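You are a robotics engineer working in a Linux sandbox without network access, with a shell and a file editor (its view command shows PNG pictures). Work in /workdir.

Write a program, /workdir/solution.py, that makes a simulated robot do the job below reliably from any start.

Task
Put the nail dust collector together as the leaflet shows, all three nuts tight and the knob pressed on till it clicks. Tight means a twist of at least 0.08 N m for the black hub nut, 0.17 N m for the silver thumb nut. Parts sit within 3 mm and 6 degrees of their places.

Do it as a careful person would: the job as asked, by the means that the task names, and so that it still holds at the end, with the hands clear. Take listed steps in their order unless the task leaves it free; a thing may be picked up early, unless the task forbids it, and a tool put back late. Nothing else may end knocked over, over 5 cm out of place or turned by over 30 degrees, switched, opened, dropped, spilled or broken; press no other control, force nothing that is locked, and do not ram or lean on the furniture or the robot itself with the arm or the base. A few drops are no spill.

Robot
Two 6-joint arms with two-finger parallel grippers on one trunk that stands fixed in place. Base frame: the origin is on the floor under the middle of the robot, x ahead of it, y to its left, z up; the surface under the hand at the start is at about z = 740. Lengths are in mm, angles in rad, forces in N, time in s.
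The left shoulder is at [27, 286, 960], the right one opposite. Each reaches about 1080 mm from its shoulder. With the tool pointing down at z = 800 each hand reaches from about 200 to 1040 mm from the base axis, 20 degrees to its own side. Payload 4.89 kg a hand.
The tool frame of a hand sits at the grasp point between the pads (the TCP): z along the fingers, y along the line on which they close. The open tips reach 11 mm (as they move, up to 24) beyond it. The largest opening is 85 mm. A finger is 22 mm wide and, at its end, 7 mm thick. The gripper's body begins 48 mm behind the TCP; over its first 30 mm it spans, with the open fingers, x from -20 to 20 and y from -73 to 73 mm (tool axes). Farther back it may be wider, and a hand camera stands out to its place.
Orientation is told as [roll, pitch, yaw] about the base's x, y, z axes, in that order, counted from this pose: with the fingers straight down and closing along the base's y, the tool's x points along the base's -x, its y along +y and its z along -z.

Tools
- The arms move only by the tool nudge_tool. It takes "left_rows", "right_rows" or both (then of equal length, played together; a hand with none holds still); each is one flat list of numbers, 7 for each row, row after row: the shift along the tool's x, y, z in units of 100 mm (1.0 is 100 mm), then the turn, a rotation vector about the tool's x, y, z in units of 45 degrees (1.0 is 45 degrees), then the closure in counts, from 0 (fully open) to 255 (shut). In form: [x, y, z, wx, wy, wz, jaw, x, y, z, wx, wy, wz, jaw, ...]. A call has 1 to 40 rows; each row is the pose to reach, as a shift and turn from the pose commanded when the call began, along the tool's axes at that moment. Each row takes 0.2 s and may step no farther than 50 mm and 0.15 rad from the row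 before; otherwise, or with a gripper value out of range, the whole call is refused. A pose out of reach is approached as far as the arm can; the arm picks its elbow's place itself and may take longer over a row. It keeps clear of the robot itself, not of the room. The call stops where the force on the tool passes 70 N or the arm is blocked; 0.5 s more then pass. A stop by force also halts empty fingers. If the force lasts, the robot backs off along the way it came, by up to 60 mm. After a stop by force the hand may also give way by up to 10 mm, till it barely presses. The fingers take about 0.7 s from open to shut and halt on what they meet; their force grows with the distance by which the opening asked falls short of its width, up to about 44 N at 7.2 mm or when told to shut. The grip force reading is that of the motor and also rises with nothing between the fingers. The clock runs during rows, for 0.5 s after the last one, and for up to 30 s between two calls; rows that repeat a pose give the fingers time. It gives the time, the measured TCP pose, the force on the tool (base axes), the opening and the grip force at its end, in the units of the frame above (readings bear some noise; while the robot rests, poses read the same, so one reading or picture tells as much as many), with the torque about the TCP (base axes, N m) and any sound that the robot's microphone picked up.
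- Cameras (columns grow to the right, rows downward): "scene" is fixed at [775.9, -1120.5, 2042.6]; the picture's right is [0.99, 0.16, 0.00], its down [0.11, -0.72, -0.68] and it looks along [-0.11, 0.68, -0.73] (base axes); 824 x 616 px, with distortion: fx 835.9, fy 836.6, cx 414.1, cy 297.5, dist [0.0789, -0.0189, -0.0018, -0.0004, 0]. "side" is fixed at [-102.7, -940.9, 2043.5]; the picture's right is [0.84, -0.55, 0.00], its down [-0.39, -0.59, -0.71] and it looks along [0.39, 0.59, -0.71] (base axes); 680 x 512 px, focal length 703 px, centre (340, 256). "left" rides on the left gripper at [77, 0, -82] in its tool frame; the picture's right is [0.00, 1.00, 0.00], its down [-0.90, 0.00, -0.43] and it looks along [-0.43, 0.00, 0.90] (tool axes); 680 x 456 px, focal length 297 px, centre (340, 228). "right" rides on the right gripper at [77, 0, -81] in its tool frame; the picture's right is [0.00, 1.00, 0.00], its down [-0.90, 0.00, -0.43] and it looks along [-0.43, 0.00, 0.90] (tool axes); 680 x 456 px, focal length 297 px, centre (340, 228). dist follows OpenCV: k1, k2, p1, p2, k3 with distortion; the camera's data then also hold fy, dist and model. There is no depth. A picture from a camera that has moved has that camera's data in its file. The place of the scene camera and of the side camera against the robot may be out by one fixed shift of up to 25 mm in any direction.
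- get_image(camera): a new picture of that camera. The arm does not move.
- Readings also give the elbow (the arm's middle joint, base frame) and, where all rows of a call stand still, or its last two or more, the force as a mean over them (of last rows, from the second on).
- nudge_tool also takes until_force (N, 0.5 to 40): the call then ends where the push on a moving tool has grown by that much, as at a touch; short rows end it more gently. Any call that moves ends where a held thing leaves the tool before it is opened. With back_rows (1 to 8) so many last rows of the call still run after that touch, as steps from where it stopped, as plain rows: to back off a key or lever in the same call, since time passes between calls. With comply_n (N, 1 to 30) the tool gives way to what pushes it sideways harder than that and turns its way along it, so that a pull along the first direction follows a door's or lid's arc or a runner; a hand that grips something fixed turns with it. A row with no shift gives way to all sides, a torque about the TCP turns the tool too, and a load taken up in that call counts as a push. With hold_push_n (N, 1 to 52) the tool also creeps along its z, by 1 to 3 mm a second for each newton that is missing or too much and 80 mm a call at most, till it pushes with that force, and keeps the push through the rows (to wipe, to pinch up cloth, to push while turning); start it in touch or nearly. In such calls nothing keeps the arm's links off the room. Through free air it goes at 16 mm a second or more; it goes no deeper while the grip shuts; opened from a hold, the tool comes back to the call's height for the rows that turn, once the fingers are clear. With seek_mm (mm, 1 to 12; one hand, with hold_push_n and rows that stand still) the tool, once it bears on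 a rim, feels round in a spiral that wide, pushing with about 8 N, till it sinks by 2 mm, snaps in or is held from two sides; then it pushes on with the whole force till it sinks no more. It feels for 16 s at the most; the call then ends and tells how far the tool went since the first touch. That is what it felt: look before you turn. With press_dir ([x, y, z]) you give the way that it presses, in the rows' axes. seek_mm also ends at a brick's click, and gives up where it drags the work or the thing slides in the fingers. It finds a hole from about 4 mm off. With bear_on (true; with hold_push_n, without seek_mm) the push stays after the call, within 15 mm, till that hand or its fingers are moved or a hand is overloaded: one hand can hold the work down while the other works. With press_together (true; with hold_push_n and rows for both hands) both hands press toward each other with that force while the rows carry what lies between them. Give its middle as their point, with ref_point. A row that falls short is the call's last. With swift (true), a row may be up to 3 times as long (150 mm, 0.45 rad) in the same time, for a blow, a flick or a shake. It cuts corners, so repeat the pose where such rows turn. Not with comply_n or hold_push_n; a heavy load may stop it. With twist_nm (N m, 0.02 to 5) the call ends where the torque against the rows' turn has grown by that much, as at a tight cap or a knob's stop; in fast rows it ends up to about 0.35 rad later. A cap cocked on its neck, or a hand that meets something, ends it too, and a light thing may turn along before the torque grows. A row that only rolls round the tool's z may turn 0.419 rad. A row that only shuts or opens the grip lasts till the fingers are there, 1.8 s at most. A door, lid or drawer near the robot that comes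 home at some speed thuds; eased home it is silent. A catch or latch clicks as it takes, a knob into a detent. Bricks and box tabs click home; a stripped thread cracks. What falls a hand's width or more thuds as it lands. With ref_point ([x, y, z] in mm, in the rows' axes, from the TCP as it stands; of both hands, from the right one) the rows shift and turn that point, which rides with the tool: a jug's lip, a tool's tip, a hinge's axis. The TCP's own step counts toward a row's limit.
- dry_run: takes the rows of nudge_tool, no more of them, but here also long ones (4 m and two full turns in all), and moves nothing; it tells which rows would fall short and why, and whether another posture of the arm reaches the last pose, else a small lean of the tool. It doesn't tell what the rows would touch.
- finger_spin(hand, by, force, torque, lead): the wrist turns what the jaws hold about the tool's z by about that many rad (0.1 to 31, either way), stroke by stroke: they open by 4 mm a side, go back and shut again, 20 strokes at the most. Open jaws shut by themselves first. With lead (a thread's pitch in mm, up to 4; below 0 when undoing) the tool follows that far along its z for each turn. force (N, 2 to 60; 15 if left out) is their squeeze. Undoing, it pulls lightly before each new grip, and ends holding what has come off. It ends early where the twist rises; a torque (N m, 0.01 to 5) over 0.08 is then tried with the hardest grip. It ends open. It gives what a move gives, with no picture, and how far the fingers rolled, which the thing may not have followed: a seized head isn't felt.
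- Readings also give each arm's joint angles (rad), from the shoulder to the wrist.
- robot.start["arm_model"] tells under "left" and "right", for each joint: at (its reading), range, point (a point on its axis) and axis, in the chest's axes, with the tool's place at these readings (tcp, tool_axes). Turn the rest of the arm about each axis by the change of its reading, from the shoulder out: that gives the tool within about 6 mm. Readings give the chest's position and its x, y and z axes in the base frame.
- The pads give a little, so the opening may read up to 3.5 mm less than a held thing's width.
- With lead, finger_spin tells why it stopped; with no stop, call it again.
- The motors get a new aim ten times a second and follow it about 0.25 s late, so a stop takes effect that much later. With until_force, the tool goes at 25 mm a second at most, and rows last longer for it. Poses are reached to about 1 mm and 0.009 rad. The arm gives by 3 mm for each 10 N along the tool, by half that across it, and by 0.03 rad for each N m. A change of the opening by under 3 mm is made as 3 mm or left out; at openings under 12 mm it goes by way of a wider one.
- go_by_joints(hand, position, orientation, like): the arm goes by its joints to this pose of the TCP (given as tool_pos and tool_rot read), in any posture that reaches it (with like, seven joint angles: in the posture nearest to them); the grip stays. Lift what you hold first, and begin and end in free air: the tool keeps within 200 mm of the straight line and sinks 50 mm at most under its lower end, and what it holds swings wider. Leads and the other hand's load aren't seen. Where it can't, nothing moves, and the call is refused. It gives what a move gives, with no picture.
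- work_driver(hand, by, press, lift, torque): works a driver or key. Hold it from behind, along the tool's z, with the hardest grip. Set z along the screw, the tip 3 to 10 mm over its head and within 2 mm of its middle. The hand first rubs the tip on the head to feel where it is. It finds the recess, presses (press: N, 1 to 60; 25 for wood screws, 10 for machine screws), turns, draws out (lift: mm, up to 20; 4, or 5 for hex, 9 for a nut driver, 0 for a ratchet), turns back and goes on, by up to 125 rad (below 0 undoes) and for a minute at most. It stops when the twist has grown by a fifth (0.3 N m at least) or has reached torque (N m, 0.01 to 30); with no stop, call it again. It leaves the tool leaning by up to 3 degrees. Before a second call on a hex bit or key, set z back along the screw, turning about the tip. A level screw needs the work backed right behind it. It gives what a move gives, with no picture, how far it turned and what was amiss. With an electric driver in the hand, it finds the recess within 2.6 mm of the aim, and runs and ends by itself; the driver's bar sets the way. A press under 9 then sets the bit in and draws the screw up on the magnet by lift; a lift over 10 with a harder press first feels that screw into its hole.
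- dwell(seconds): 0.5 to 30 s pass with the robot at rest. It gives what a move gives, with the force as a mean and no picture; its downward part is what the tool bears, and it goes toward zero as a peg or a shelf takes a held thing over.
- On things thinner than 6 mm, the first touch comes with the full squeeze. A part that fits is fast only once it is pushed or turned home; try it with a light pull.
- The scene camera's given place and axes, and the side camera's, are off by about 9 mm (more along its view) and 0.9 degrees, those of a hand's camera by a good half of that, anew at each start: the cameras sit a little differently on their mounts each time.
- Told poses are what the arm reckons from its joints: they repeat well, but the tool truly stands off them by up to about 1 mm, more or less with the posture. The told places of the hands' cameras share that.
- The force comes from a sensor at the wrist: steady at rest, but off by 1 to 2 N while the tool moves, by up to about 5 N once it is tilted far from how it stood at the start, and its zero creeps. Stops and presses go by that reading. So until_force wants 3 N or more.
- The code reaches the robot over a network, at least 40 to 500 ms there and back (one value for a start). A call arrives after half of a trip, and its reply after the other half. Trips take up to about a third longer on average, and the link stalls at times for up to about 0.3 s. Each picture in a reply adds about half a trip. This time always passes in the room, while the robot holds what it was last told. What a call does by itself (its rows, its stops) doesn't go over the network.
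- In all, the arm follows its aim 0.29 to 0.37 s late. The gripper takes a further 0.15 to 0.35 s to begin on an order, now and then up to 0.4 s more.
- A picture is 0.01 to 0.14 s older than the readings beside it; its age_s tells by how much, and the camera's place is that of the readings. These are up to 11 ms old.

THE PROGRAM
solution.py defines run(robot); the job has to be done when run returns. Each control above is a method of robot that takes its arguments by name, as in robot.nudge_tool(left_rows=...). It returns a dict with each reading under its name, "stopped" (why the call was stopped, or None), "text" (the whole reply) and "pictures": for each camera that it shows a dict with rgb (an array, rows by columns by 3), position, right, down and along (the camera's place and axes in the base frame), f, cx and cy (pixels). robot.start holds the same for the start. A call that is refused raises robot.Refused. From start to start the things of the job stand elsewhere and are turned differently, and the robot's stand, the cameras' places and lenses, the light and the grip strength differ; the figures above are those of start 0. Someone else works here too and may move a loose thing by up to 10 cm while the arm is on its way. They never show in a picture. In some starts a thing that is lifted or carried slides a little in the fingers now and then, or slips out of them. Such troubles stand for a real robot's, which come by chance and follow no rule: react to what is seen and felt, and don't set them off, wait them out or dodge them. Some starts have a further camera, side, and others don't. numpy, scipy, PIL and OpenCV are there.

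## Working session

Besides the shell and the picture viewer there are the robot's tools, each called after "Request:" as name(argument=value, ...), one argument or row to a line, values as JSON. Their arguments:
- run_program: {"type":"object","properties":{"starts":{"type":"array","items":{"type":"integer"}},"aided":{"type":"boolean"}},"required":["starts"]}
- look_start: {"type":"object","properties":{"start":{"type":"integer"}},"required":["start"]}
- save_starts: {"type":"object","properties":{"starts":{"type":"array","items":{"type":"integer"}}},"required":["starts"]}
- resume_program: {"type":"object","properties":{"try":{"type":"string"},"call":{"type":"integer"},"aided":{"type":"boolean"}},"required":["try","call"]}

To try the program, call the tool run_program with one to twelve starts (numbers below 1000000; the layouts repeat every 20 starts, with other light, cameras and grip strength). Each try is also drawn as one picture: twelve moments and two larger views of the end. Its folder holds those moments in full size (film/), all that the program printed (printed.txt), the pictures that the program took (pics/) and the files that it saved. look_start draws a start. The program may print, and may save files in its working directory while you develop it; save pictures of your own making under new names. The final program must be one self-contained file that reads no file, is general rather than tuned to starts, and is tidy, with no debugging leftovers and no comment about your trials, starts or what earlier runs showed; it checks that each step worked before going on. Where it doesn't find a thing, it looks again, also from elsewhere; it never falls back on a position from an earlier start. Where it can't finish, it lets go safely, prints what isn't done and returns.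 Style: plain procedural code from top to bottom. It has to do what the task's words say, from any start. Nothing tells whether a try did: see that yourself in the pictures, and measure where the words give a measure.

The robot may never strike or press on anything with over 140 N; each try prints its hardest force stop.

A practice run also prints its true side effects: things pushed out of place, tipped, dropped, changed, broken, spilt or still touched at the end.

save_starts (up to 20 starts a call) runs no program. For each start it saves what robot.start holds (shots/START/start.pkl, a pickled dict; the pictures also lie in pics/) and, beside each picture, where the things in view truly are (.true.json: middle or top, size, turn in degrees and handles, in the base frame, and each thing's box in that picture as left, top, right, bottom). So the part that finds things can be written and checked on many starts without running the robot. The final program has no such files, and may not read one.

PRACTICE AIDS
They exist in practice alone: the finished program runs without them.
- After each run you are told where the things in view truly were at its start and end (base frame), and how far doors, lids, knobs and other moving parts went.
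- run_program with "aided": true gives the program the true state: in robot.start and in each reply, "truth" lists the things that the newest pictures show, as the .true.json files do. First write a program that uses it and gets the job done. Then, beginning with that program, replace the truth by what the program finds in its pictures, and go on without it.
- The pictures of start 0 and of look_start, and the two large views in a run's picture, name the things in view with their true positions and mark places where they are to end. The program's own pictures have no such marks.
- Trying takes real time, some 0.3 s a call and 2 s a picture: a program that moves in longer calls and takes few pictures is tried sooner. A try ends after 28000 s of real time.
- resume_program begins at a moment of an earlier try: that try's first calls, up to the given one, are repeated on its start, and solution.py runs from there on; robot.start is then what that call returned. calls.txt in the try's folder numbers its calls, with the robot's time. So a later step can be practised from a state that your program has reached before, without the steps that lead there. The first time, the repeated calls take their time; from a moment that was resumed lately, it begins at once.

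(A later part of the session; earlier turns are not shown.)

Request:
run_program(
  starts=[1005,1011,1008,1007,2004,2016,2001,2002,3005,3018,3019,3004],
  aided=true,
)

```text
start 1005: the program ran to its end; ended at 682 s after 317 calls; force stops 0; side effects: none; picture: runs/009_start1005/film.png
truly, at the start (base frame, mm): collector housing middle [631.0, 61.0, 784.0], turned -11.0 degrees; fan motor middle [522.0, -117.0, 768.0], turned -90.0 degrees; fan wheel middle [650.0, -150.0, 756.0], turned -90.0 degrees; pleated filter middle [734.0, 302.0, 758.0], turned -91.0 degrees; grille middle [519.0, 325.0, 757.0], turned -39.0 degrees; wrist pad middle [733.0, -165.0, 764.0], turned -90.0 degrees; black hub nut middle [547.0, -304.0, 751.0], turned -5.0 degrees; silver thumb nut middle [605.0, -253.0, 755.0], turned 90.0 degrees; silver thumb nut middle [737.0, -345.0, 747.0], turned -127.0 degrees; speed knob middle [615.0, -299.0, 753.0], turned 77.0 degrees; parts board middle [630.0, -185.0, 744.0], turned -90.0 degrees; parts board middle [656.0, 304.0, 744.0], turned -91.0 degrees
truly, at the end (base frame, mm): collector housing middle [631.0, 61.0, 784.0], turned -11.0 degrees; fan motor middle [636.0, 87.0, 768.0], turned -101.0 degrees; fan wheel middle [637.0, 87.0, 770.0], turned -13.0 degrees; pleated filter middle [734.0, 302.0, 758.0], turned -91.0 degrees; grille middle [519.0, 325.0, 757.0], turned -39.0 degrees; wrist pad middle [733.0, -165.0, 764.0], turned -90.0 degrees; black hub nut middle [648.0, 135.0, 773.0], turned 51.0 degrees; silver thumb nut middle [605.0, -253.0, 755.0], turned 90.0 degrees; silver thumb nut middle [737.0, -345.0, 747.0], turned -127.0 degrees; speed knob middle [615.0, -299.0, 753.0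], turned 77.0 degrees; purple towel middle [668.0, 564.0, 763.0], its own corners [[590.0, 628.0, 743.0], [662.0, 511.0, 742.0], [779.0, 507.0, 743.0], [634.0, 646.0, 751.0]], 25% lying open; parts board middle [656.0, 304.0, 744.0], turned -91.0 degrees; parts board middle [630.0, -185.0, 744.0], turned -90.0 degrees
ed out of the fingers
#103 t232 motor: fitted
#119 t270 fan: it slipped out of the fingers
#140 t309 fan: fitted
#180 t399 hub nut: it slipped out of the fingers
#202 t447 hub nut: the fingers met something on their way to the hub nut
#218 t482 hub nut: the fingers met something on their way to the hub nut
#234 t517 hub nut: the fingers met something on their way to the hub nut
#250 t551 hub nut: the fingers met something on their way to the hub nut
#317 t682 Traceback (most recent call last):
  File "solution.py", line 1566, in run
    try: _run(robot)
         ~~~~^^^^^^^
  File "solution.py", line 1508, in run
    fit_part(seats)
    ~~~~~~~~^^^^^^^
  File "solution.py", line 1563, in fit_part
    note('STEP', seats[0].part.name, DEV.n); pickle.dump(state(), open(f's{DEV.n:03d}.pkl', 'wb')); return _fit_part(seats)
                                                                                                           ~~~~~~~~~^^^^^^^
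  File "solution.py", line 1478, in fit_part
    seat = try_to_fit(part, seats)
  File "solution.py", line 1448, in try_to_fit
    hand, frame, views = find(part, seats)
                         ~~~~^^^^^^^^^^^^^
  File "solution.py", line 1016, in find
    for guess, fallen in leads(part):
                         ~~~~~^^^^^^
  File "solution.py", line 1001, in leads
    wanted, views = terrain(AREA) == 0, [survey(*viewpoint)] if viewpoint else list(job.surveys.values())
                                         ~~~~~~^^^^^^^^^^^^
  File "solution.py", line 853, in survey
    job.surveys[hand, x, y] = look_from(hand, pose([x, y, job.table + 260], tool_axes(0, 0.15)))
                              ~~~~~~~~~^^^^^^^^^^^^^^^^^^^^^^^^^^^^^^^^^^^^^^^^^^^^^^^^^^^^^^^^^
  File "solution.py", line 841, in look_from
    travel(hand, tool, gap=OPEN)
    ~~~~~~^^^^^^^^^^^^^^^^^^^^^^
  File "solution.py", line 209, in travel
    move(hand, *[within_reach(hand, at_height(arm.aim, goal[2, 3]))] * int(rise > 20), goal, gap=gap, step=step, rest=1)
    ~~~~^^^^^^^^^^^^^^^^^^^^^^^^^^^^^^^^^^^^^^^^^^^^^^^^^^^^^^^^^^^^^^^^^^^^^^^^^^^^^^^^^^^^^^^^^^^^^^^^^^^^^^^^^^^^^^^^
  File "solution.py", line 167, in move
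    reply = send("nudge_tool", **{f"{hand}_rows": [round(float(x), 6) for x in rows]}, **options)
  File "solution.py", line 1538, in send
    if job.reply['clock'] > DEV.cap: raise TimeoutError('dev time cap')
                                     ^^^^^^^^^^^^^^^^^^^^^^^^^^^^^^^^^^
TimeoutError: dev time cap

#317 t682 real 1994 cpu 95

start 1011: the program ran to its end; ended at 583 s after 262 calls; force stops 0; side effects: none; picture: runs/009_start1011/film.png
truly, at the start (base frame, mm): collector housing middle [599.0, 38.0, 784.0], turned -94.0 degrees; fan motor middle [545.0, -123.0, 768.0], turned -90.0 degrees; fan wheel middle [650.0, -150.0, 756.0], turned -90.0 degrees; pleated filter middle [729.0, 277.0, 758.0], turned -89.0 degrees; grille middle [517.0, 298.0, 757.0], turned 88.0 degrees; wrist pad middle [733.0, -165.0, 764.0], turned -90.0 degrees; black hub nut middle [614.0, -303.0, 751.0], turned -6.0 degrees; silver thumb nut middle [600.0, -243.0, 755.0], turned 44.0 degrees; silver thumb nut middle [693.0, -272.0, 755.0], turned 43.0 degrees; speed knob middle [536.0, -186.0, 756.0], turned -91.0 degrees; parts board middle [630.0, -185.0, 744.0], turned -90.0 degrees; parts board middle [651.0, 276.0, 744.0], turned -89.0 degrees
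truly, at the end (base frame, mm): collector housing middle [599.0, 38.0, 784.0], turned -94.0 degrees; fan motor middle [572.0, -88.0, 758.0], turned 88.0 degrees; fan wheel middle [650.0, -150.0, 756.0], turned -90.0 degrees; pleated filter middle [729.0, 277.0, 758.0], turned -89.0 degrees; grille middle [517.0, 298.0, 757.0], turned 88.0 degrees; wrist pad middle [733.0, -165.0, 764.0], turned -90.0 degrees; black hub nut middle [614.0, -303.0, 751.0], turned -6.0 degrees; silver thumb nut middle [600.0, -243.0, 755.0], turned 44.0 degrees; silver thumb nut middle [693.0, -272.0, 755.0], turned 43.0 degrees; speed knob middle [536.0, -186.0, 756.0], turned -91.0 degrees; purple towel middle [668.0, 564.0, 763.0], its own corners [[590.0, 628.0, 743.0], [662.0, 511.0, 742.0], [779.0, 507.0, 743.0], [633.0, 646.0, 751.0]], 25% lying open; parts board middle [651.0, 276.0, 744.0], turned -89.0 degrees; parts board middle [630.0, -185.0, 744.0], turned -90.0 degrees
#39 t70 motor: it slipped out of the fingers
#59 t124 motor: the fingers met something on their way to the motor
#76 t178 motor: the fingers met something on their way to the motor
#93 t214 motor: the fingers met something on their way to the motor
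#109 t245 motor: the fingers met something on their way to the motor
#261 t581 Stopped: the motor was not found.  Not done: motor, fan, hub nut
#262 t583 real 1716 cpu 149

start 1008: the program ran to its end; ended at 684 s after 270 calls; force stops 0; side effects: none; picture: runs/009_start1008/film.png
truly, at the start (base frame, mm): collector housing middle [645.0, 61.0, 784.0], turned 177.0 degrees; fan motor middle [653.0, -179.0, 768.0], turned 175.0 degrees; fan wheel middle [751.0, -159.0, 756.0], turned -89.0 degrees; pleated filter middle [841.0, 314.0, 758.0], turned 82.0 degrees; grille middle [621.0, 319.0, 757.0], turned -81.0 degrees; wrist pad middle [874.0, -153.0, 763.0], turned -63.0 degrees; black hub nut middle [634.0, -307.0, 750.0], turned -156.0 degrees; silver thumb nut middle [707.0, -262.0, 755.0], turned 91.0 degrees; silver thumb nut middle [839.0, -273.0, 755.0], turned 137.0 degrees; speed knob middle [618.0, -243.0, 756.0], turned -118.0 degrees; parts board middle [731.0, -194.0, 744.0], turned -89.0 degrees; parts board middle [760.0, 295.0, 744.0], turned -90.0 degrees
truly, at the end (base frame, mm): collector housing middle [645.0, 61.0, 784.0], turned 177.0 degrees; fan motor middle [651.0, -96.0, 761.0], turned -162.0 degrees; fan wheel middle [751.0, -159.0, 756.0], turned -89.0 degrees; pleated filter middle [841.0, 314.0, 758.0], turned 82.0 degrees; grille middle [621.0, 319.0, 757.0], turned -81.0 degrees; wrist pad middle [874.0, -153.0, 763.0], turned -63.0 degrees; black hub nut middle [634.0, -307.0, 750.0], turned -157.0 degrees; silver thumb nut middle [707.0, -262.0, 755.0], turned 91.0 degrees; silver thumb nut middle [839.0, -273.0, 755.0], turned 137.0 degrees; speed knob middle [618.0, -243.0, 756.0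], turned -118.0 degrees; parts board middle [731.0, -194.0, 744.0], turned -89.0 degrees; purple towel middle [768.0, 564.0, 763.0], its own corners [[690.0, 628.0, 743.0], [762.0, 511.0, 742.0], [879.0, 507.0, 743.0], [734.0, 646.0, 751.0]], 25% lying open; dust collector leaflet middle [1034.0, 62.0, 873.0], turned -90.0 degrees; parts board middle [760.0, 295.0, 744.0], turned -90.0 degrees
#39 t78 motor: it slipped out of the fingers
#65 t124 motor: it slipped out of the fingers
#126 t282 motor: the fingers met something on their way to the motor
#142 t336 motor: the fingers met something on their way to the motor
#200 t489 motor: the fingers met something on their way to the motor
#246 t618 motor: the fingers met something on their way to the motor
#270 t683 Traceback (most recent call last):
  File "solution.py", line 1566, in run
    try: _run(robot)
         ~~~~^^^^^^^
  File "solution.py", line 1508, in run
    fit_part(seats)
    ~~~~~~~~^^^^^^^
  File "solution.py", line 1563, in fit_part
    note('STEP', seats[0].part.name, DEV.n); pickle.dump(state(), open(f's{DEV.n:03d}.pkl', 'wb')); return _fit_part(seats)
                                                                                                           ~~~~~~~~~^^^^^^^
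  File "solution.py", line 1478, in fit_part
    seat = try_to_fit(part, seats)
  File "solution.py", line 1448, in try_to_fit
    hand, frame, views = find(part, seats)
                         ~~~~^^^^^^^^^^^^^
  File "solution.py", line 1021, in find
    found = examine(hand, part, guess, fallen)
  File "solution.py", line 966, in examine
    views += side_views(hand, part, frame if support > 0.45 else guess)
             ~~~~~~~~~~^^^^^^^^^^^^^^^^^^^^^^^^^^^^^^^^^^^^^^^^^^^^^^^^
  File "solution.py", line 942, in side_views
    return [look_from(hand, tools[i]) for i in sorted(pair, key=lambda i: abs(yaw_of(tools[i]) - yaw_of(arms[hand].aim)))]
            ~~~~~~~~~^^^^^^^^^^^^^^^^
  File "solution.py", line 841, in look_from
    travel(hand, tool, gap=OPEN)
    ~~~~~~^^^^^^^^^^^^^^^^^^^^^^
  File "solution.py", line 209, in travel
    move(hand, *[within_reach(hand, at_height(arm.aim, goal[2, 3]))] * int(rise > 20), goal, gap=gap, step=step, rest=1)
    ~~~~^^^^^^^^^^^^^^^^^^^^^^^^^^^^^^^^^^^^^^^^^^^^^^^^^^^^^^^^^^^^^^^^^^^^^^^^^^^^^^^^^^^^^^^^^^^^^^^^^^^^^^^^^^^^^^^^
  File "solution.py", line 167, in move
    reply = send("nudge_tool", **{f"{hand}_rows": [round(float(x), 6) for x in rows]}, **options)
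  File "solution.py", line 1538, in send
    if job.reply['clock'] > DEV.cap: raise TimeoutError('dev time cap')
                                     ^^^^^^^^^^^^^^^^^^^^^^^^^^^^^^^^^^
TimeoutError: dev time cap

#270 t683 real 1975 cpu 215

start 1007: the program ran to its end; ended at 536 s after 316 calls; force stops 0; side effects: none; picture: runs/009_start1007/film.png
truly, at the start (base frame, mm): collector housing middle [737.0, 171.0, 784.0], turned -86.0 degrees; fan motor middle [577.0, -53.0, 768.0], turned -57.0 degrees; fan wheel middle [692.0, -49.0, 756.0], turned -79.0 degrees; pleated filter middle [777.0, 404.0, 758.0], turned -87.0 degrees; grille middle [569.0, 432.0, 757.0], turned 165.0 degrees; wrist pad middle [803.0, -164.0, 764.0], turned 82.0 degrees; black hub nut middle [597.0, -108.0, 754.0], turned 101.0 degrees; silver thumb nut middle [668.0, -158.0, 755.0], turned 101.0 degrees; silver thumb nut middle [741.0, -169.0, 755.0], turned 112.0 degrees; speed knob middle [574.0, -203.0, 756.0], turned 104.0 degrees; parts board middle [699.0, 400.0, 744.0], turned -87.0 degrees; purple towel middle [718.0, 664.0, 763.0], its own corners [[640.0, 728.0, 743.0], [712.0, 611.0, 742.0], [829.0, 607.0, 743.0], [684.0, 746.0, 751.0]], 25% lying open; parts board middle [679.0, -86.0, 744.0], turned -79.0 degrees
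truly, at the end (base frame, mm): collector housing middle [737.0, 171.0, 784.0], turned -86.0 degrees; fan motor middle [763.0, 173.0, 768.0], turned 4.0 degrees; fan wheel middle [763.0, 173.0, 770.0], turned 135.0 degrees; pleated filter middle [777.0, 404.0, 758.0], turned -87.0 degrees; grille middle [569.0, 432.0, 757.0], turned 165.0 degrees; wrist pad middle [803.0, -164.0, 764.0], turned 82.0 degrees; black hub nut middle [763.0, 173.0, 791.0], turned 102.0 degrees; silver thumb nut middle [668.0, -158.0, 755.0], turned 101.0 degrees; silver thumb nut middle [741.0, -169.0, 755.0], turned 112.0 degrees; speed knob middle [574.0, -203.0, 756.0], turned 104.0 degrees; parts board middle [699.0, 400.0, 744.0], turned -87.0 degrees; purple towel middle [718.0, 664.0, 763.0], its own corners [[640.0, 728.0, 743.0], [712.0, 611.0, 742.0], [829.0, 607.0, 743.0], [684.0, 746.0, 751.0]], 25% lying open
#40 t75 motor: it slipped out of the fingers
#62 t109 motor: it slipped out of the fingers
#95 t160 motor: fitted
#110 t188 fan: it slipped out of the fingers
#131 t223 fan: the fingers met something on their way to the fan
#178 t305 fan: it slipped out of the fingers
#234 t396 fan: fitted
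#244 t415 hub nut: the fingers shut to 0.0 mm
#266 t450 hub nut: it slipped out of the fingers
#292 t492 hub nut: it slipped out of the fingers
#315 t532 hub nut: fitted
#315 t532 The dust collector is put together.
#316 t536 real 1692 cpu 34

start 2004: the program ran to its end; ended at 393 s after 203 calls; force stops 0; side effects: none; picture: runs/009_start2004/film.png
truly, at the start (base frame, mm): collector housing middle [699.0, 156.0, 784.0], turned -101.0 degrees; fan motor middle [617.0, -80.0, 768.0], turned -58.0 degrees; fan wheel middle [750.0, -50.0, 756.0], turned -90.0 degrees; pleated filter middle [838.0, 395.0, 758.0], turned -90.0 degrees; grille middle [632.0, 408.0, 757.0], turned -134.0 degrees; wrist pad middle [871.0, -75.0, 763.0], turned -113.0 degrees; black hub nut middle [625.0, -151.0, 754.0], turned -158.0 degrees; silver thumb nut middle [722.0, -170.0, 755.0], turned -43.0 degrees; silver thumb nut middle [799.0, -168.0, 755.0], turned 11.0 degrees; speed knob middle [633.0, -205.0, 748.0], turned 66.0 degrees; parts board middle [730.0, -85.0, 744.0], turned -90.0 degrees; parts board middle [760.0, 395.0, 744.0], turned -90.0 degrees
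truly, at the end (base frame, mm): collector housing middle [699.0, 156.0, 784.0], turned -101.0 degrees; fan motor middle [617.0, -80.0, 768.0], turned -58.0 degrees; fan wheel middle [750.0, -50.0, 756.0], turned -90.0 degrees; pleated filter middle [875.0, 188.0, 777.0], turned -90.0 degrees; grille middle [632.0, 408.0, 757.0], turned -134.0 degrees; wrist pad middle [871.0, -75.0, 763.0], turned -113.0 degrees; black hub nut middle [625.0, -151.0, 754.0], turned -158.0 degrees; silver thumb nut middle [722.0, -170.0, 755.0], turned -43.0 degrees; silver thumb nut middle [799.0, -168.0, 755.0], turned 11.0 degrees; speed knob middle [633.0, -205.0, 748.0], turned 66.0 degrees; parts board middle [760.0, 395.0, 744.0], turned -90.0 degrees; purple towel middle [768.0, 664.0, 763.0], its own corners [[690.0, 728.0, 743.0], [762.0, 611.0, 742.0], [879.0, 607.0, 743.0], [734.0, 746.0, 751.0]], 25% lying open
#44 t82 filter: it slipped out of the fingers
#63 t118 filter: a pose is out of reach
#78 t151 filter: a pose is out of reach
#94 t187 filter: a pose is out of reach
#109 t223 filter: a pose is out of reach
#202 t391 Stopped: the filter was not found.  Not done: filter, grille, thumb nut, thumb nut
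#203 t393 real 1145 cpu 80

start 2016: the program ran to its end; ended at 682 s after 369 calls; force stops 0; side effects: none; picture: runs/009_start2016/film.png
truly, at the start (base frame, mm): collector housing middle [648.0, 151.0, 784.0], turned 81.0 degrees; fan motor middle [545.0, -23.0, 768.0], turned -90.0 degrees; fan wheel middle [650.0, -50.0, 756.0], turned -90.0 degrees; pleated filter middle [738.0, 395.0, 758.0], turned -90.0 degrees; grille middle [516.0, 447.0, 757.0], turned -89.0 degrees; wrist pad middle [754.0, -90.0, 764.0], turned 70.0 degrees; black hub nut middle [545.0, -90.0, 754.0], turned 90.0 degrees; silver thumb nut middle [618.0, -137.0, 755.0], turned -85.0 degrees; silver thumb nut middle [691.0, -206.0, 747.0], turned 167.0 degrees; speed knob middle [623.0, -186.0, 756.0], turned -64.0 degrees; parts board middle [630.0, -85.0, 744.0], turned -90.0 degrees; parts board middle [660.0, 395.0, 744.0], turned -90.0 degrees
truly, at the end (base frame, mm): collector housing middle [648.0, 151.0, 784.0], turned 81.0 degrees; fan motor middle [545.0, -23.0, 768.0], turned -90.0 degrees; fan wheel middle [650.0, -50.0, 756.0], turned -90.0 degrees; pleated filter middle [622.0, 154.0, 804.0], turned -99.0 degrees; grille middle [621.0, 155.0, 823.0], turned -99.0 degrees; wrist pad middle [754.0, -90.0, 764.0], turned 70.0 degrees; black hub nut middle [545.0, -90.0, 754.0], turned 90.0 degrees; silver thumb nut middle [618.0, -137.0, 755.0], turned -85.0 degrees; silver thumb nut middle [634.0, 232.0, 830.0], turned -126.0 degrees; speed knob middle [623.0, -186.0, 756.0], turned -64.0 degrees; dust collector leaflet middle [938.0, 171.0, 873.0], turned -90.0 degrees; parts board middle [630.0, -85.0, 744.0], turned -90.0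 degrees; parts board middle [660.0, 395.0, 744.0], turned -90.0 degrees; purple towel middle [668.0, 664.0, 763.0], its own corners [[590.0, 728.0, 743.0], [662.0, 611.0, 742.0], [779.0, 607.0, 743.0], [634.0, 746.0, 751.0]], 25% lying open
#44 t82 filter: it slipped out of the fingers
#75 t131 filter: fitted
#94 t166 grille: it slipped out of the fingers
#114 t201 grille: fitted
#134 t240 thumb nut: it slipped out of the fingers
#161 t294 thumb nut: it slipped out of the fingers
#188 t342 thumb nut: it slipped out of the fingers
#209 t386 thumb nut: the fingers met something on their way to the thumb nut
#244 t443 thumb nut: fitted
#324 t594 thumb nut: the fingers met something on their way to the thumb nut
#369 t682 Traceback (most recent call last):
  File "solution.py", line 1566, in run
    try: _run(robot)
         ~~~~^^^^^^^
  File "solution.py", line 1508, in run
    fit_part(seats)
    ~~~~~~~~^^^^^^^
  File "solution.py", line 1563, in fit_part
    note('STEP', seats[0].part.name, DEV.n); pickle.dump(state(), open(f's{DEV.n:03d}.pkl', 'wb')); return _fit_part(seats)
                                                                                                           ~~~~~~~~~^^^^^^^
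  File "solution.py", line 1478, in fit_part
    seat = try_to_fit(part, seats)
  File "solution.py", line 1448, in try_to_fit
    hand, frame, views = find(part, seats)
                         ~~~~^^^^^^^^^^^^^
  File "solution.py", line 1021, in find
    found = examine(hand, part, guess, fallen)
  File "solution.py", line 961, in examine
    views = views[:1] + look_down_on(hand, guess[:3, 3])
                        ~~~~~~~~~~~~^^^^^^^^^^^^^^^^^^^^
  File "solution.py", line 848, in look_down_on
    return [look_from(hand, within_reach(hand, pose([*place[:2], job.table + CLEAR + 12], tool_axes(yaw)))) for yaw in yaws]
            ~~~~~~~~~^^^^^^^^^^^^^^^^^^^^^^^^^^^^^^^^^^^^^^^^^^^^^^^^^^^^^^^^^^^^^^^^^^^^^^^^^^^^^^^^^^^^^^
  File "solution.py", line 841, in look_from
    travel(hand, tool, gap=OPEN)
    ~~~~~~^^^^^^^^^^^^^^^^^^^^^^
  File "solution.py", line 209, in travel
    move(hand, *[within_reach(hand, at_height(arm.aim, goal[2, 3]))] * int(rise > 20), goal, gap=gap, step=step, rest=1)
    ~~~~^^^^^^^^^^^^^^^^^^^^^^^^^^^^^^^^^^^^^^^^^^^^^^^^^^^^^^^^^^^^^^^^^^^^^^^^^^^^^^^^^^^^^^^^^^^^^^^^^^^^^^^^^^^^^^^^
  File "solution.py", line 167, in move
    reply = send("nudge_tool", **{f"{hand}_rows": [round(float(x), 6) for x in rows]}, **options)
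  File "solution.py", line 1538, in send
    if job.reply['clock'] > DEV.cap: raise TimeoutError('dev time cap')
                                     ^^^^^^^^^^^^^^^^^^^^^^^^^^^^^^^^^^
TimeoutError: dev time cap

#369 t682 real 2054 cpu 104

start 2001: the program ran to its end; ended at 503 s after 280 calls; force stops 0; side effects: none; picture: runs/009_start2001/film.png
truly, at the start (base frame, mm): collector housing middle [726.0, 46.0, 784.0], turned -88.0 degrees; fan motor middle [645.0, -123.0, 768.0], turned -90.0 degrees; fan wheel middle [750.0, -150.0, 756.0], turned -90.0 degrees; pleated filter middle [840.0, 360.0, 758.0], turned -96.0 degrees; grille middle [625.0, 328.0, 757.0], turned -30.0 degrees; wrist pad middle [833.0, -165.0, 764.0], turned -90.0 degrees; black hub nut middle [660.0, -170.0, 754.0], turned 80.0 degrees; silver thumb nut middle [700.0, -266.0, 755.0], turned 75.0 degrees; silver thumb nut middle [748.0, -347.0, 747.0], turned -94.0 degrees; speed knob middle [643.0, -303.0, 748.0], turned 42.0 degrees; parts board middle [730.0, -185.0, 744.0], turned -90.0 degrees; parts board middle [759.0, 298.0, 744.0], turned -90.0 degrees
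truly, at the end (base frame, mm): collector housing middle [726.0, 46.0, 784.0], turned -88.0 degrees; fan motor middle [645.0, -123.0, 768.0], turned -90.0 degrees; fan wheel middle [750.0, -150.0, 756.0], turned -90.0 degrees; pleated filter middle [753.0, 47.0, 804.0], turned -88.0 degrees; grille middle [675.0, 217.0, 793.0], turned -59.0 degrees; wrist pad middle [833.0, -165.0, 764.0], turned -90.0 degrees; black hub nut middle [660.0, -170.0, 754.0], turned 80.0 degrees; silver thumb nut middle [700.0, -266.0, 755.0], turned 75.0 degrees; silver thumb nut middle [748.0, -347.0, 747.0], turned -94.0 degrees; speed knob middle [643.0, -303.0, 748.0], turned 42.0 degrees; purple towel middle [768.0, 564.0, 763.0], its own corners [[690.0, 628.0, 743.0], [762.0, 511.0, 742.0], [879.0, 507.0, 743.0], [733.0, 646.0, 751.0]], 25% lying open; parts board middle [759.0, 298.0, 744.0], turned -90.0 degrees
#44 t81 filter: it slipped out of the fingers
#66 t115 filter: it has slid in the fingers
#100 t171 filter: fitted
#119 t206 grille: it slipped out of the fingers
#279 t501 Stopped: the grille was not found.  Not done: grille, thumb nut, thumb nut
#280 t503 real 1536 cpu 68

start 2002: the program ran to its end; ended at 612 s after 274 calls; force stops 0; side effects: none; picture: runs/009_start2002/film.png
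truly, at the start (base frame, mm): collector housing middle [654.0, 105.0, 784.0], turned 163.0 degrees; fan motor middle [595.0, -73.0, 768.0], turned -90.0 degrees; fan wheel middle [700.0, -100.0, 756.0], turned -90.0 degrees; pleated filter middle [788.0, 345.0, 758.0], turned -90.0 degrees; grille middle [632.0, 345.0, 757.0], turned -90.0 degrees; wrist pad middle [783.0, -115.0, 764.0], turned -90.0 degrees; black hub nut middle [612.0, -124.0, 754.0], turned -29.0 degrees; silver thumb nut middle [671.0, -188.0, 755.0], turned 48.0 degrees; silver thumb nut middle [712.0, -303.0, 747.0], turned 159.0 degrees; speed knob middle [582.0, -186.0, 756.0], turned -166.0 degrees; parts board middle [710.0, 345.0, 744.0], turned -90.0 degrees; dust collector leaflet middle [980.0, 105.0, 873.0], turned -90.0 degrees; purple towel middle [718.0, 614.0, 763.0], its own corners [[640.0, 678.0, 743.0], [712.0, 561.0, 742.0], [829.0, 557.0, 743.0], [683.0, 696.0, 751.0]], 25% lying open; parts board middle [680.0, -135.0, 744.0], turned -90.0 degrees
truly, at the end (base frame, mm): collector housing middle [653.0, 105.0, 784.0], turned 163.0 degrees; fan motor middle [595.0, -73.0, 768.0], turned -90.0 degrees; fan wheel middle [700.0, -100.0, 756.0], turned -90.0 degrees; pleated filter middle [646.0, 80.0, 804.0], turned -17.0 degrees; grille middle [646.0, 79.0, 823.0], turned -17.0 degrees; wrist pad middle [783.0, -115.0, 764.0], turned -90.0 degrees; black hub nut middle [612.0, -124.0, 754.0], turned -29.0 degrees; silver thumb nut middle [571.0, 102.0, 830.0], turned 108.0 degrees; silver thumb nut middle [720.0, 57.0, 830.0], turned 172.0 degrees; speed knob middle [582.0, -186.0, 756.0], turned -166.0 degrees; purple towel middle [718.0, 614.0, 763.0], its own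 corners [[640.0, 678.0, 743.0], [712.0, 561.0, 742.0], [829.0, 557.0, 743.0], [683.0, 696.0, 751.0]], 25% lying open; parts board middle [710.0, 345.0, 744.0], turned -90.0 degrees
#44 t101 filter: it slipped out of the fingers
#101 t220 filter: fitted
#120 t263 grille: it slipped out of the fingers
#140 t307 grille: fitted
#156 t344 thumb nut: it slipped out of the fingers
#178 t391 thumb nut: it slipped out of the fingers
#202 t449 thumb nut: fitted
#218 t488 thumb nut: it slipped out of the fingers
#273 t607 thumb nut: fitted
#273 t607 The dust collector is put together.
#274 t612 real 1867 cpu 70

start 3005: the program ran to its end; ended at 523 s after 297 calls; force stops 0; side effects: none; picture: runs/009_start3005/film.png
truly, at the start (base frame, mm): collector housing middle [631.0, 61.0, 784.0], turned -11.0 degrees; fan motor middle [522.0, -117.0, 768.0], turned -90.0 degrees; fan wheel middle [650.0, -150.0, 756.0], turned -90.0 degrees; pleated filter middle [734.0, 302.0, 758.0], turned -91.0 degrees; grille middle [519.0, 325.0, 757.0], turned -39.0 degrees; wrist pad middle [733.0, -165.0, 764.0], turned -90.0 degrees; black hub nut middle [547.0, -304.0, 751.0], turned -5.0 degrees; silver thumb nut middle [605.0, -253.0, 755.0], turned 90.0 degrees; silver thumb nut middle [737.0, -345.0, 747.0], turned -127.0 degrees; speed knob middle [615.0, -299.0, 753.0], turned 77.0 degrees; parts board middle [656.0, 304.0, 744.0], turned -91.0 degrees; parts board middle [630.0, -185.0, 744.0], turned -90.0 degrees; dust collector leaflet middle [916.0, -49.0, 873.0], turned -89.0 degrees
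truly, at the end (base frame, mm): collector housing middle [631.0, 61.0, 784.0], turned -11.0 degrees; fan motor middle [522.0, -117.0, 768.0], turned -90.0 degrees; fan wheel middle [650.0, -150.0, 756.0], turned -90.0 degrees; pleated filter middle [734.0, 302.0, 758.0], turned -91.0 degrees; grille middle [519.0, 325.0, 757.0], turned -39.0 degrees; wrist pad middle [594.0, -3.0, 803.0], turned -11.0 degrees; black hub nut middle [547.0, -304.0, 751.0], turned -5.0 degrees; silver thumb nut middle [605.0, -253.0, 755.0], turned 90.0 degrees; silver thumb nut middle [737.0, -345.0, 747.0], turned -127.0 degrees; speed knob middle [683.0, -20.0, 803.0], turned -148.0 degrees; purple towel middle [668.0, 564.0, 763.0], its own corners [[590.0, 628.0, 743.0], [662.0, 511.0, 742.0], [779.0, 507.0, 743.0], [634.0, 646.0, 751.0]], 25% lying open; parts board middle [656.0, 304.0, 744.0], turned -91.0 degrees; parts board middle [630.0, -185.0, 744.0], turned -90.0 degrees
#63 t118 knob: it slipped out of the fingers
#110 t208 knob: the fingers met something on their way to the knob
#155 t285 knob: it slipped out of the fingers
#221 t395 knob: fitted
#237 t426 pad: it slipped out of the fingers
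#263 t469 pad: it slipped out of the fingers
#296 t519 pad: fitted
#296 t519 The dust collector is put together.
#297 t523 real 1672 cpu 39

start 3018: the program ran to its end; ended at 680 s after 383 calls; force stops 0; side effects: none; picture: runs/009_start3018/film.png
truly, at the start (base frame, mm): collector housing middle [734.0, -1.0, 784.0], turned -81.0 degrees; fan motor middle [645.0, -173.0, 768.0], turned -90.0 degrees; fan wheel middle [750.0, -200.0, 756.0], turned -90.0 degrees; pleated filter middle [829.0, 293.0, 758.0], turned -91.0 degrees; grille middle [627.0, 300.0, 757.0], turned -78.0 degrees; wrist pad middle [833.0, -215.0, 764.0], turned -90.0 degrees; black hub nut middle [615.0, -286.0, 754.0], turned 128.0 degrees; silver thumb nut middle [722.0, -325.0, 755.0], turned 68.0 degrees; silver thumb nut middle [743.0, -384.0, 747.0], turned -129.0 degrees; speed knob middle [627.0, -350.0, 753.0], turned 119.0 degrees; parts board middle [730.0, -235.0, 744.0], turned -90.0 degrees; parts board middle [751.0, 294.0, 744.0], turned -91.0 degrees; dust collector leaflet middle [981.0, -72.0, 873.0], turned -91.0 degrees
truly, at the end (base frame, mm): collector housing middle [734.0, -1.0, 784.0], turned -81.0 degrees; fan motor middle [645.0, -173.0, 768.0], turned -90.0 degrees; fan wheel middle [749.0, -200.0, 756.0], turned -90.0 degrees; pleated filter middle [829.0, 293.0, 758.0], turned -91.0 degrees; grille middle [627.0, 300.0, 757.0], turned -78.0 degrees; wrist pad middle [756.0, -126.0, 764.0], turned -168.0 degrees; black hub nut middle [615.0, -286.0, 754.0], turned 128.0 degrees; silver thumb nut middle [722.0, -325.0, 755.0], turned 68.0 degrees; silver thumb nut middle [743.0, -384.0, 747.0], turned -129.0 degrees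; speed knob middle [675.0, -78.0, 803.0], turned -144.0 degrees; parts board middle [730.0, -235.0, 744.0], turned -90.0 degrees; dust collector leaflet middle [981.0, -72.0, 873.0], turned -91.0 degrees; purple towel middle [768.0, 514.0, 763.0], its own corners [[690.0, 578.0, 743.0], [762.0, 461.0, 742.0], [879.0, 457.0, 743.0], [733.0, 596.0, 751.0]], 25% lying open; parts board middle [751.0, 294.0, 744.0], turned -91.0 degrees
ngers met something on their way to the pad
#220 t380 pad: the fingers met something on their way to the pad
#237 t411 pad: the fingers met something on their way to the pad
#313 t550 pad: stopped in row 7 (left hand): the arm was blocked (forearm on something outside); the commanded pose is now the measured one
#365 t645 pad: stopped in row 7 (left hand): the arm was blocked (forearm on something outside); the commanded pose is now the measured one
#383 t680 Traceback (most recent call last):
  File "solution.py", line 1566, in run
    try: _run(robot)
         ~~~~^^^^^^^
  File "solution.py", line 1508, in run
    fit_part(seats)
    ~~~~~~~~^^^^^^^
  File "solution.py", line 1563, in fit_part
    note('STEP', seats[0].part.name, DEV.n); pickle.dump(state(), open(f's{DEV.n:03d}.pkl', 'wb')); return _fit_part(seats)
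                                                                                                           ~~~~~~~~~^^^^^^^
  File "solution.py", line 1478, in fit_part
    seat = try_to_fit(part, seats)
  File "solution.py", line 1448, in try_to_fit
    hand, frame, views = find(part, seats)
                         ~~~~^^^^^^^^^^^^^
  File "solution.py", line 1016, in find
    for guess, fallen in leads(part):
                         ~~~~~^^^^^^
  File "solution.py", line 1001, in leads
    wanted, views = terrain(AREA) == 0, [survey(*viewpoint)] if viewpoint else list(job.surveys.values())
                                         ~~~~~~^^^^^^^^^^^^
  File "solution.py", line 853, in survey
    job.surveys[hand, x, y] = look_from(hand, pose([x, y, job.table + 260], tool_axes(0, 0.15)))
                              ~~~~~~~~~^^^^^^^^^^^^^^^^^^^^^^^^^^^^^^^^^^^^^^^^^^^^^^^^^^^^^^^^^
  File "solution.py", line 841, in look_from
    travel(hand, tool, gap=OPEN)
    ~~~~~~^^^^^^^^^^^^^^^^^^^^^^
  File "solution.py", line 209, in travel
    move(hand, *[within_reach(hand, at_height(arm.aim, goal[2, 3]))] * int(rise > 20), goal, gap=gap, step=step, rest=1)
    ~~~~^^^^^^^^^^^^^^^^^^^^^^^^^^^^^^^^^^^^^^^^^^^^^^^^^^^^^^^^^^^^^^^^^^^^^^^^^^^^^^^^^^^^^^^^^^^^^^^^^^^^^^^^^^^^^^^^
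  File "solution.py", line 167, in move
    reply = send("nudge_tool", **{f"{hand}_rows": [round(float(x), 6) for x in rows]}, **options)
  File "solution.py", line 1538, in send
    if job.reply['clock'] > DEV.cap: raise TimeoutError('dev time cap')
                                     ^^^^^^^^^^^^^^^^^^^^^^^^^^^^^^^^^^
TimeoutError: dev time cap

#383 t680 real 2004 cpu 68

start 3019: the program ran to its end; ended at 681 s after 352 calls; force stops 0; side effects: none; picture: runs/009_start3019/film.png
truly, at the start (base frame, mm): collector housing middle [627.0, -5.0, 784.0], turned 99.0 degrees; fan motor middle [595.0, -173.0, 768.0], turned -90.0 degrees; fan wheel middle [700.0, -200.0, 756.0], turned -90.0 degrees; pleated filter middle [776.0, 245.0, 758.0], turned -91.0 degrees; grille middle [616.0, 279.0, 757.0], turned 97.0 degrees; wrist pad middle [783.0, -215.0, 764.0], turned -90.0 degrees; black hub nut middle [595.0, -240.0, 754.0], turned 90.0 degrees; silver thumb nut middle [655.0, -303.0, 755.0], turned 90.0 degrees; silver thumb nut middle [762.0, -325.0, 755.0], turned 109.0 degrees; speed knob middle [574.0, -349.0, 753.0], turned 169.0 degrees; parts board middle [680.0, -235.0, 744.0], turned -90.0 degrees; parts board middle [698.0, 246.0, 744.0], turned -91.0 degrees; purple towel middle [718.0, 514.0, 763.0], its own corners [[640.0, 578.0, 743.0], [712.0, 461.0, 742.0], [829.0, 457.0, 743.0], [684.0, 596.0, 751.0]], 25% lying open
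truly, at the end (base frame, mm): collector housing middle [627.0, -5.0, 784.0], turned 99.0 degrees; fan motor middle [595.0, -173.0, 768.0], turned -90.0 degrees; fan wheel middle [700.0, -200.0, 756.0], turned -90.0 degrees; pleated filter middle [776.0, 245.0, 758.0], turned -91.0 degrees; grille middle [616.0, 279.0, 757.0], turned 97.0 degrees; wrist pad middle [700.0, -435.0, 756.0], turned -180.0 degrees; black hub nut middle [595.0, -240.0, 754.0], turned 90.0 degrees; silver thumb nut middle [655.0, -303.0, 755.0], turned 90.0 degrees; silver thumb nut middle [762.0, -325.0, 755.0], turned 109.0 degrees; speed knob middle [686.0, 71.0, 803.0], turned 79.0 degrees; parts board middle [680.0, -235.0, 744.0], turned -90.0 degrees; purple towel middle [718.0, 514.0, 763.0], its own corners [[640.0, 578.0, 743.0], [712.0, 461.0, 742.0], [829.0, 457.0, 743.0], [684.0, 596.0, 751.0]], 25% lying open; parts board middle [698.0, 246.0, 744.0], turned -91.0 degrees
 knob: fitted
#175 t338 pad: it slipped out of the fingers
#201 t384 pad: it slipped out of the fingers
#219 t422 pad: the fingers shut to 40.9 mm
#243 t467 pad: it has slid in the fingers
#268 t516 pad: it has slid in the fingers
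#295 t566 pad: it has slid in the fingers
#320 t616 pad: it has slid in the fingers
#347 t666 pad: it has slid in the fingers
#352 t681 Traceback (most recent call last):
  File "solution.py", line 1478, in fit_part
    seat = try_to_fit(part, seats)
  File "solution.py", line 1458, in try_to_fit
    insert(seat)
    ~~~~~~^^^^^^
  File "solution.py", line 1319, in insert
    hover(seat, seat.entry + 12, 15)
    ~~~~~^^^^^^^^^^^^^^^^^^^^^^^^^^^
  File "solution.py", line 1594, in hover
    return _hover(seat, z, step)
  File "solution.py", line 1305, in hover
    hide = check_held(view)
  File "solution.py", line 1285, in check_held
    raise Trouble("it has slid in the fingers")
<run_path>.Trouble: it has slid in the fingers

During handling of the above exception, another exception occurred:

Traceback (most recent call last):
  File "solution.py", line 1566, in run
    try: _run(robot)
         ~~~~^^^^^^^
  File "solution.py", line 1508, in run
    fit_part(seats)
    ~~~~~~~~^^^^^^^
  File "solution.py", line 1563, in fit_part
    note('STEP', seats[0].part.name, DEV.n); pickle.dump(state(), open(f's{DEV.n:03d}.pkl', 'wb')); return _fit_part(seats)
                                                                                                           ~~~~~~~~~^^^^^^^
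  File "solution.py", line 1484, in fit_part
    recover()
    ~~~~~~~^^
  File "solution.py", line 1221, in recover
    put_back()
    ~~~~~~~~^^
  File "solution.py", line 1214, in put_back
    put_down(held.home)
    ~~~~~~~~^^^^^^^^^^^
  File "solution.py", line 1181, in put_down
    let_go(hand, opening(part))
    ~~~~~~^^^^^^^^^^^^^^^^^^^^^
  File "solution.py", line 1164, in let_go
    rise(hand)
    ~~~~^^^^^^
  File "solution.py", line 1170, in rise
    move(hand, at_height(aim, min(aim[2, 3] + 20, top)), step=10)
    ~~~~^^^^^^^^^^^^^^^^^^^^^^^^^^^^^^^^^^^^^^^^^^^^^^^^^^^^^^^^^
  File "solution.py", line 167, in move
    reply = send("nudge_tool", **{f"{hand}_rows": [round(float(x), 6) for x in rows]}, **options)
  File "solution.py", line 1538, in send
    if job.reply['clock'] > DEV.cap: raise TimeoutError('dev time cap')
                                     ^^^^^^^^^^^^^^^^^^^^^^^^^^^^^^^^^^
TimeoutError: dev time cap

#352 t681 real 2071 cpu 39

start 3004: the program ran to its end; ended at 683 s after 374 calls; force stops 0; side effects: none; picture: runs/009_start3004/film.png
truly, at the start (base frame, mm): collector housing middle [699.0, 156.0, 784.0], turned -101.0 degrees; fan motor middle [617.0, -80.0, 768.0], turned -58.0 degrees; fan wheel middle [750.0, -50.0, 756.0], turned -90.0 degrees; pleated filter middle [838.0, 395.0, 758.0], turned -90.0 degrees; grille middle [632.0, 408.0, 757.0], turned -134.0 degrees; wrist pad middle [871.0, -75.0, 763.0], turned -113.0 degrees; black hub nut middle [625.0, -151.0, 754.0], turned -158.0 degrees; silver thumb nut middle [722.0, -170.0, 755.0], turned -43.0 degrees; silver thumb nut middle [799.0, -168.0, 755.0], turned 11.0 degrees; speed knob middle [633.0, -205.0, 748.0], turned 66.0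 degrees; parts board middle [730.0, -85.0, 744.0], turned -90.0 degrees; parts board middle [760.0, 395.0, 744.0], turned -90.0 degrees
truly, at the end (base frame, mm): collector housing middle [706.0, 154.0, 784.0], turned -101.0 degrees; fan motor middle [617.0, -80.0, 768.0], turned -58.0 degrees; fan wheel middle [744.0, -49.0, 756.0], turned -96.0 degrees; pleated filter middle [838.0, 395.0, 758.0], turned -90.0 degrees; grille middle [632.0, 408.0, 757.0], turned -134.0 degrees; wrist pad middle [642.0, 192.0, 803.0], turned 79.0 degrees; black hub nut middle [625.0, -151.0, 754.0], turned -158.0 degrees; silver thumb nut middle [722.0, -170.0, 755.0], turned -43.0 degrees; silver thumb nut middle [799.0, -168.0, 755.0], turned 11.0 degrees; speed knob middle [625.0, 103.0, 803.0], turned -178.0 degrees; parts board middle [760.0, 395.0, 744.0], turned -90.0 degrees; dust collector leaflet middle [1030.0, 155.0, 873.0], turned -90.0 degrees; purple towel middle [768.0, 664.0, 763.0], its own corners [[690.0, 728.0, 743.0], [762.0, 611.0, 742.0], [879.0, 607.0, 743.0], [734.0, 746.0, 751.0]], 25% lying open; parts board middle [730.0, -85.0, 744.0], turned -90.0 degrees
#39 t73 knob: it slipped out of the fingers
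#107 t202 knob: it slipped out of the fingers
#154 t276 knob: fitted
#167 t302 pad: a pose is out of reach
#189 t341 pad: it slipped out of the fingers
#216 t392 pad: it slipped out of the fingers
#238 t432 pad: the fingers shut to 42.2 mm
#260 t471 pad: the fingers shut to 23.5 mm
#277 t505 pad: the fingers shut to 20.4 mm
#297 t541 pad: the fingers met something on their way to the pad
#354 t643 pad: the fingers met something on their way to the pad
#374 t683 Traceback (most recent call last):
  File "solution.py", line 1566, in run
    try: _run(robot)
         ~~~~^^^^^^^
  File "solution.py", line 1508, in run
    fit_part(seats)
    ~~~~~~~~^^^^^^^
  File "solution.py", line 1563, in fit_part
    note('STEP', seats[0].part.name, DEV.n); pickle.dump(state(), open(f's{DEV.n:03d}.pkl', 'wb')); return _fit_part(seats)
                                                                                                           ~~~~~~~~~^^^^^^^
  File "solution.py", line 1478, in fit_part
    seat = try_to_fit(part, seats)
  File "solution.py", line 1453, in try_to_fit
    take(hand, part, frame, views)
    ~~~~^^^^^^^^^^^^^^^^^^^^^^^^^^
  File "solution.py", line 1137, in take
    go_down_to(hand, tool, part)
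    ~~~~~~~~~~^^^^^^^^^^^^^^^^^^
  File "solution.py", line 1124, in go_down_to
    travel(hand, within_reach(hand, at_height(tool, top)), gap=opening(part))
    ~~~~~~^^^^^^^^^^^^^^^^^^^^^^^^^^^^^^^^^^^^^^^^^^^^^^^^^^^^^^^^^^^^^^^^^^^
  File "solution.py", line 209, in travel
    move(hand, *[within_reach(hand, at_height(arm.aim, goal[2, 3]))] * int(rise > 20), goal, gap=gap, step=step, rest=1)
    ~~~~^^^^^^^^^^^^^^^^^^^^^^^^^^^^^^^^^^^^^^^^^^^^^^^^^^^^^^^^^^^^^^^^^^^^^^^^^^^^^^^^^^^^^^^^^^^^^^^^^^^^^^^^^^^^^^^^
  File "solution.py", line 167, in move
    reply = send("nudge_tool", **{f"{hand}_rows": [round(float(x), 6) for x in rows]}, **options)
  File "solution.py", line 1538, in send
    if job.reply['clock'] > DEV.cap: raise TimeoutError('dev time cap')
                                     ^^^^^^^^^^^^^^^^^^^^^^^^^^^^^^^^^^
TimeoutError: dev time cap

#374 t683 real 1999 cpu 57
```

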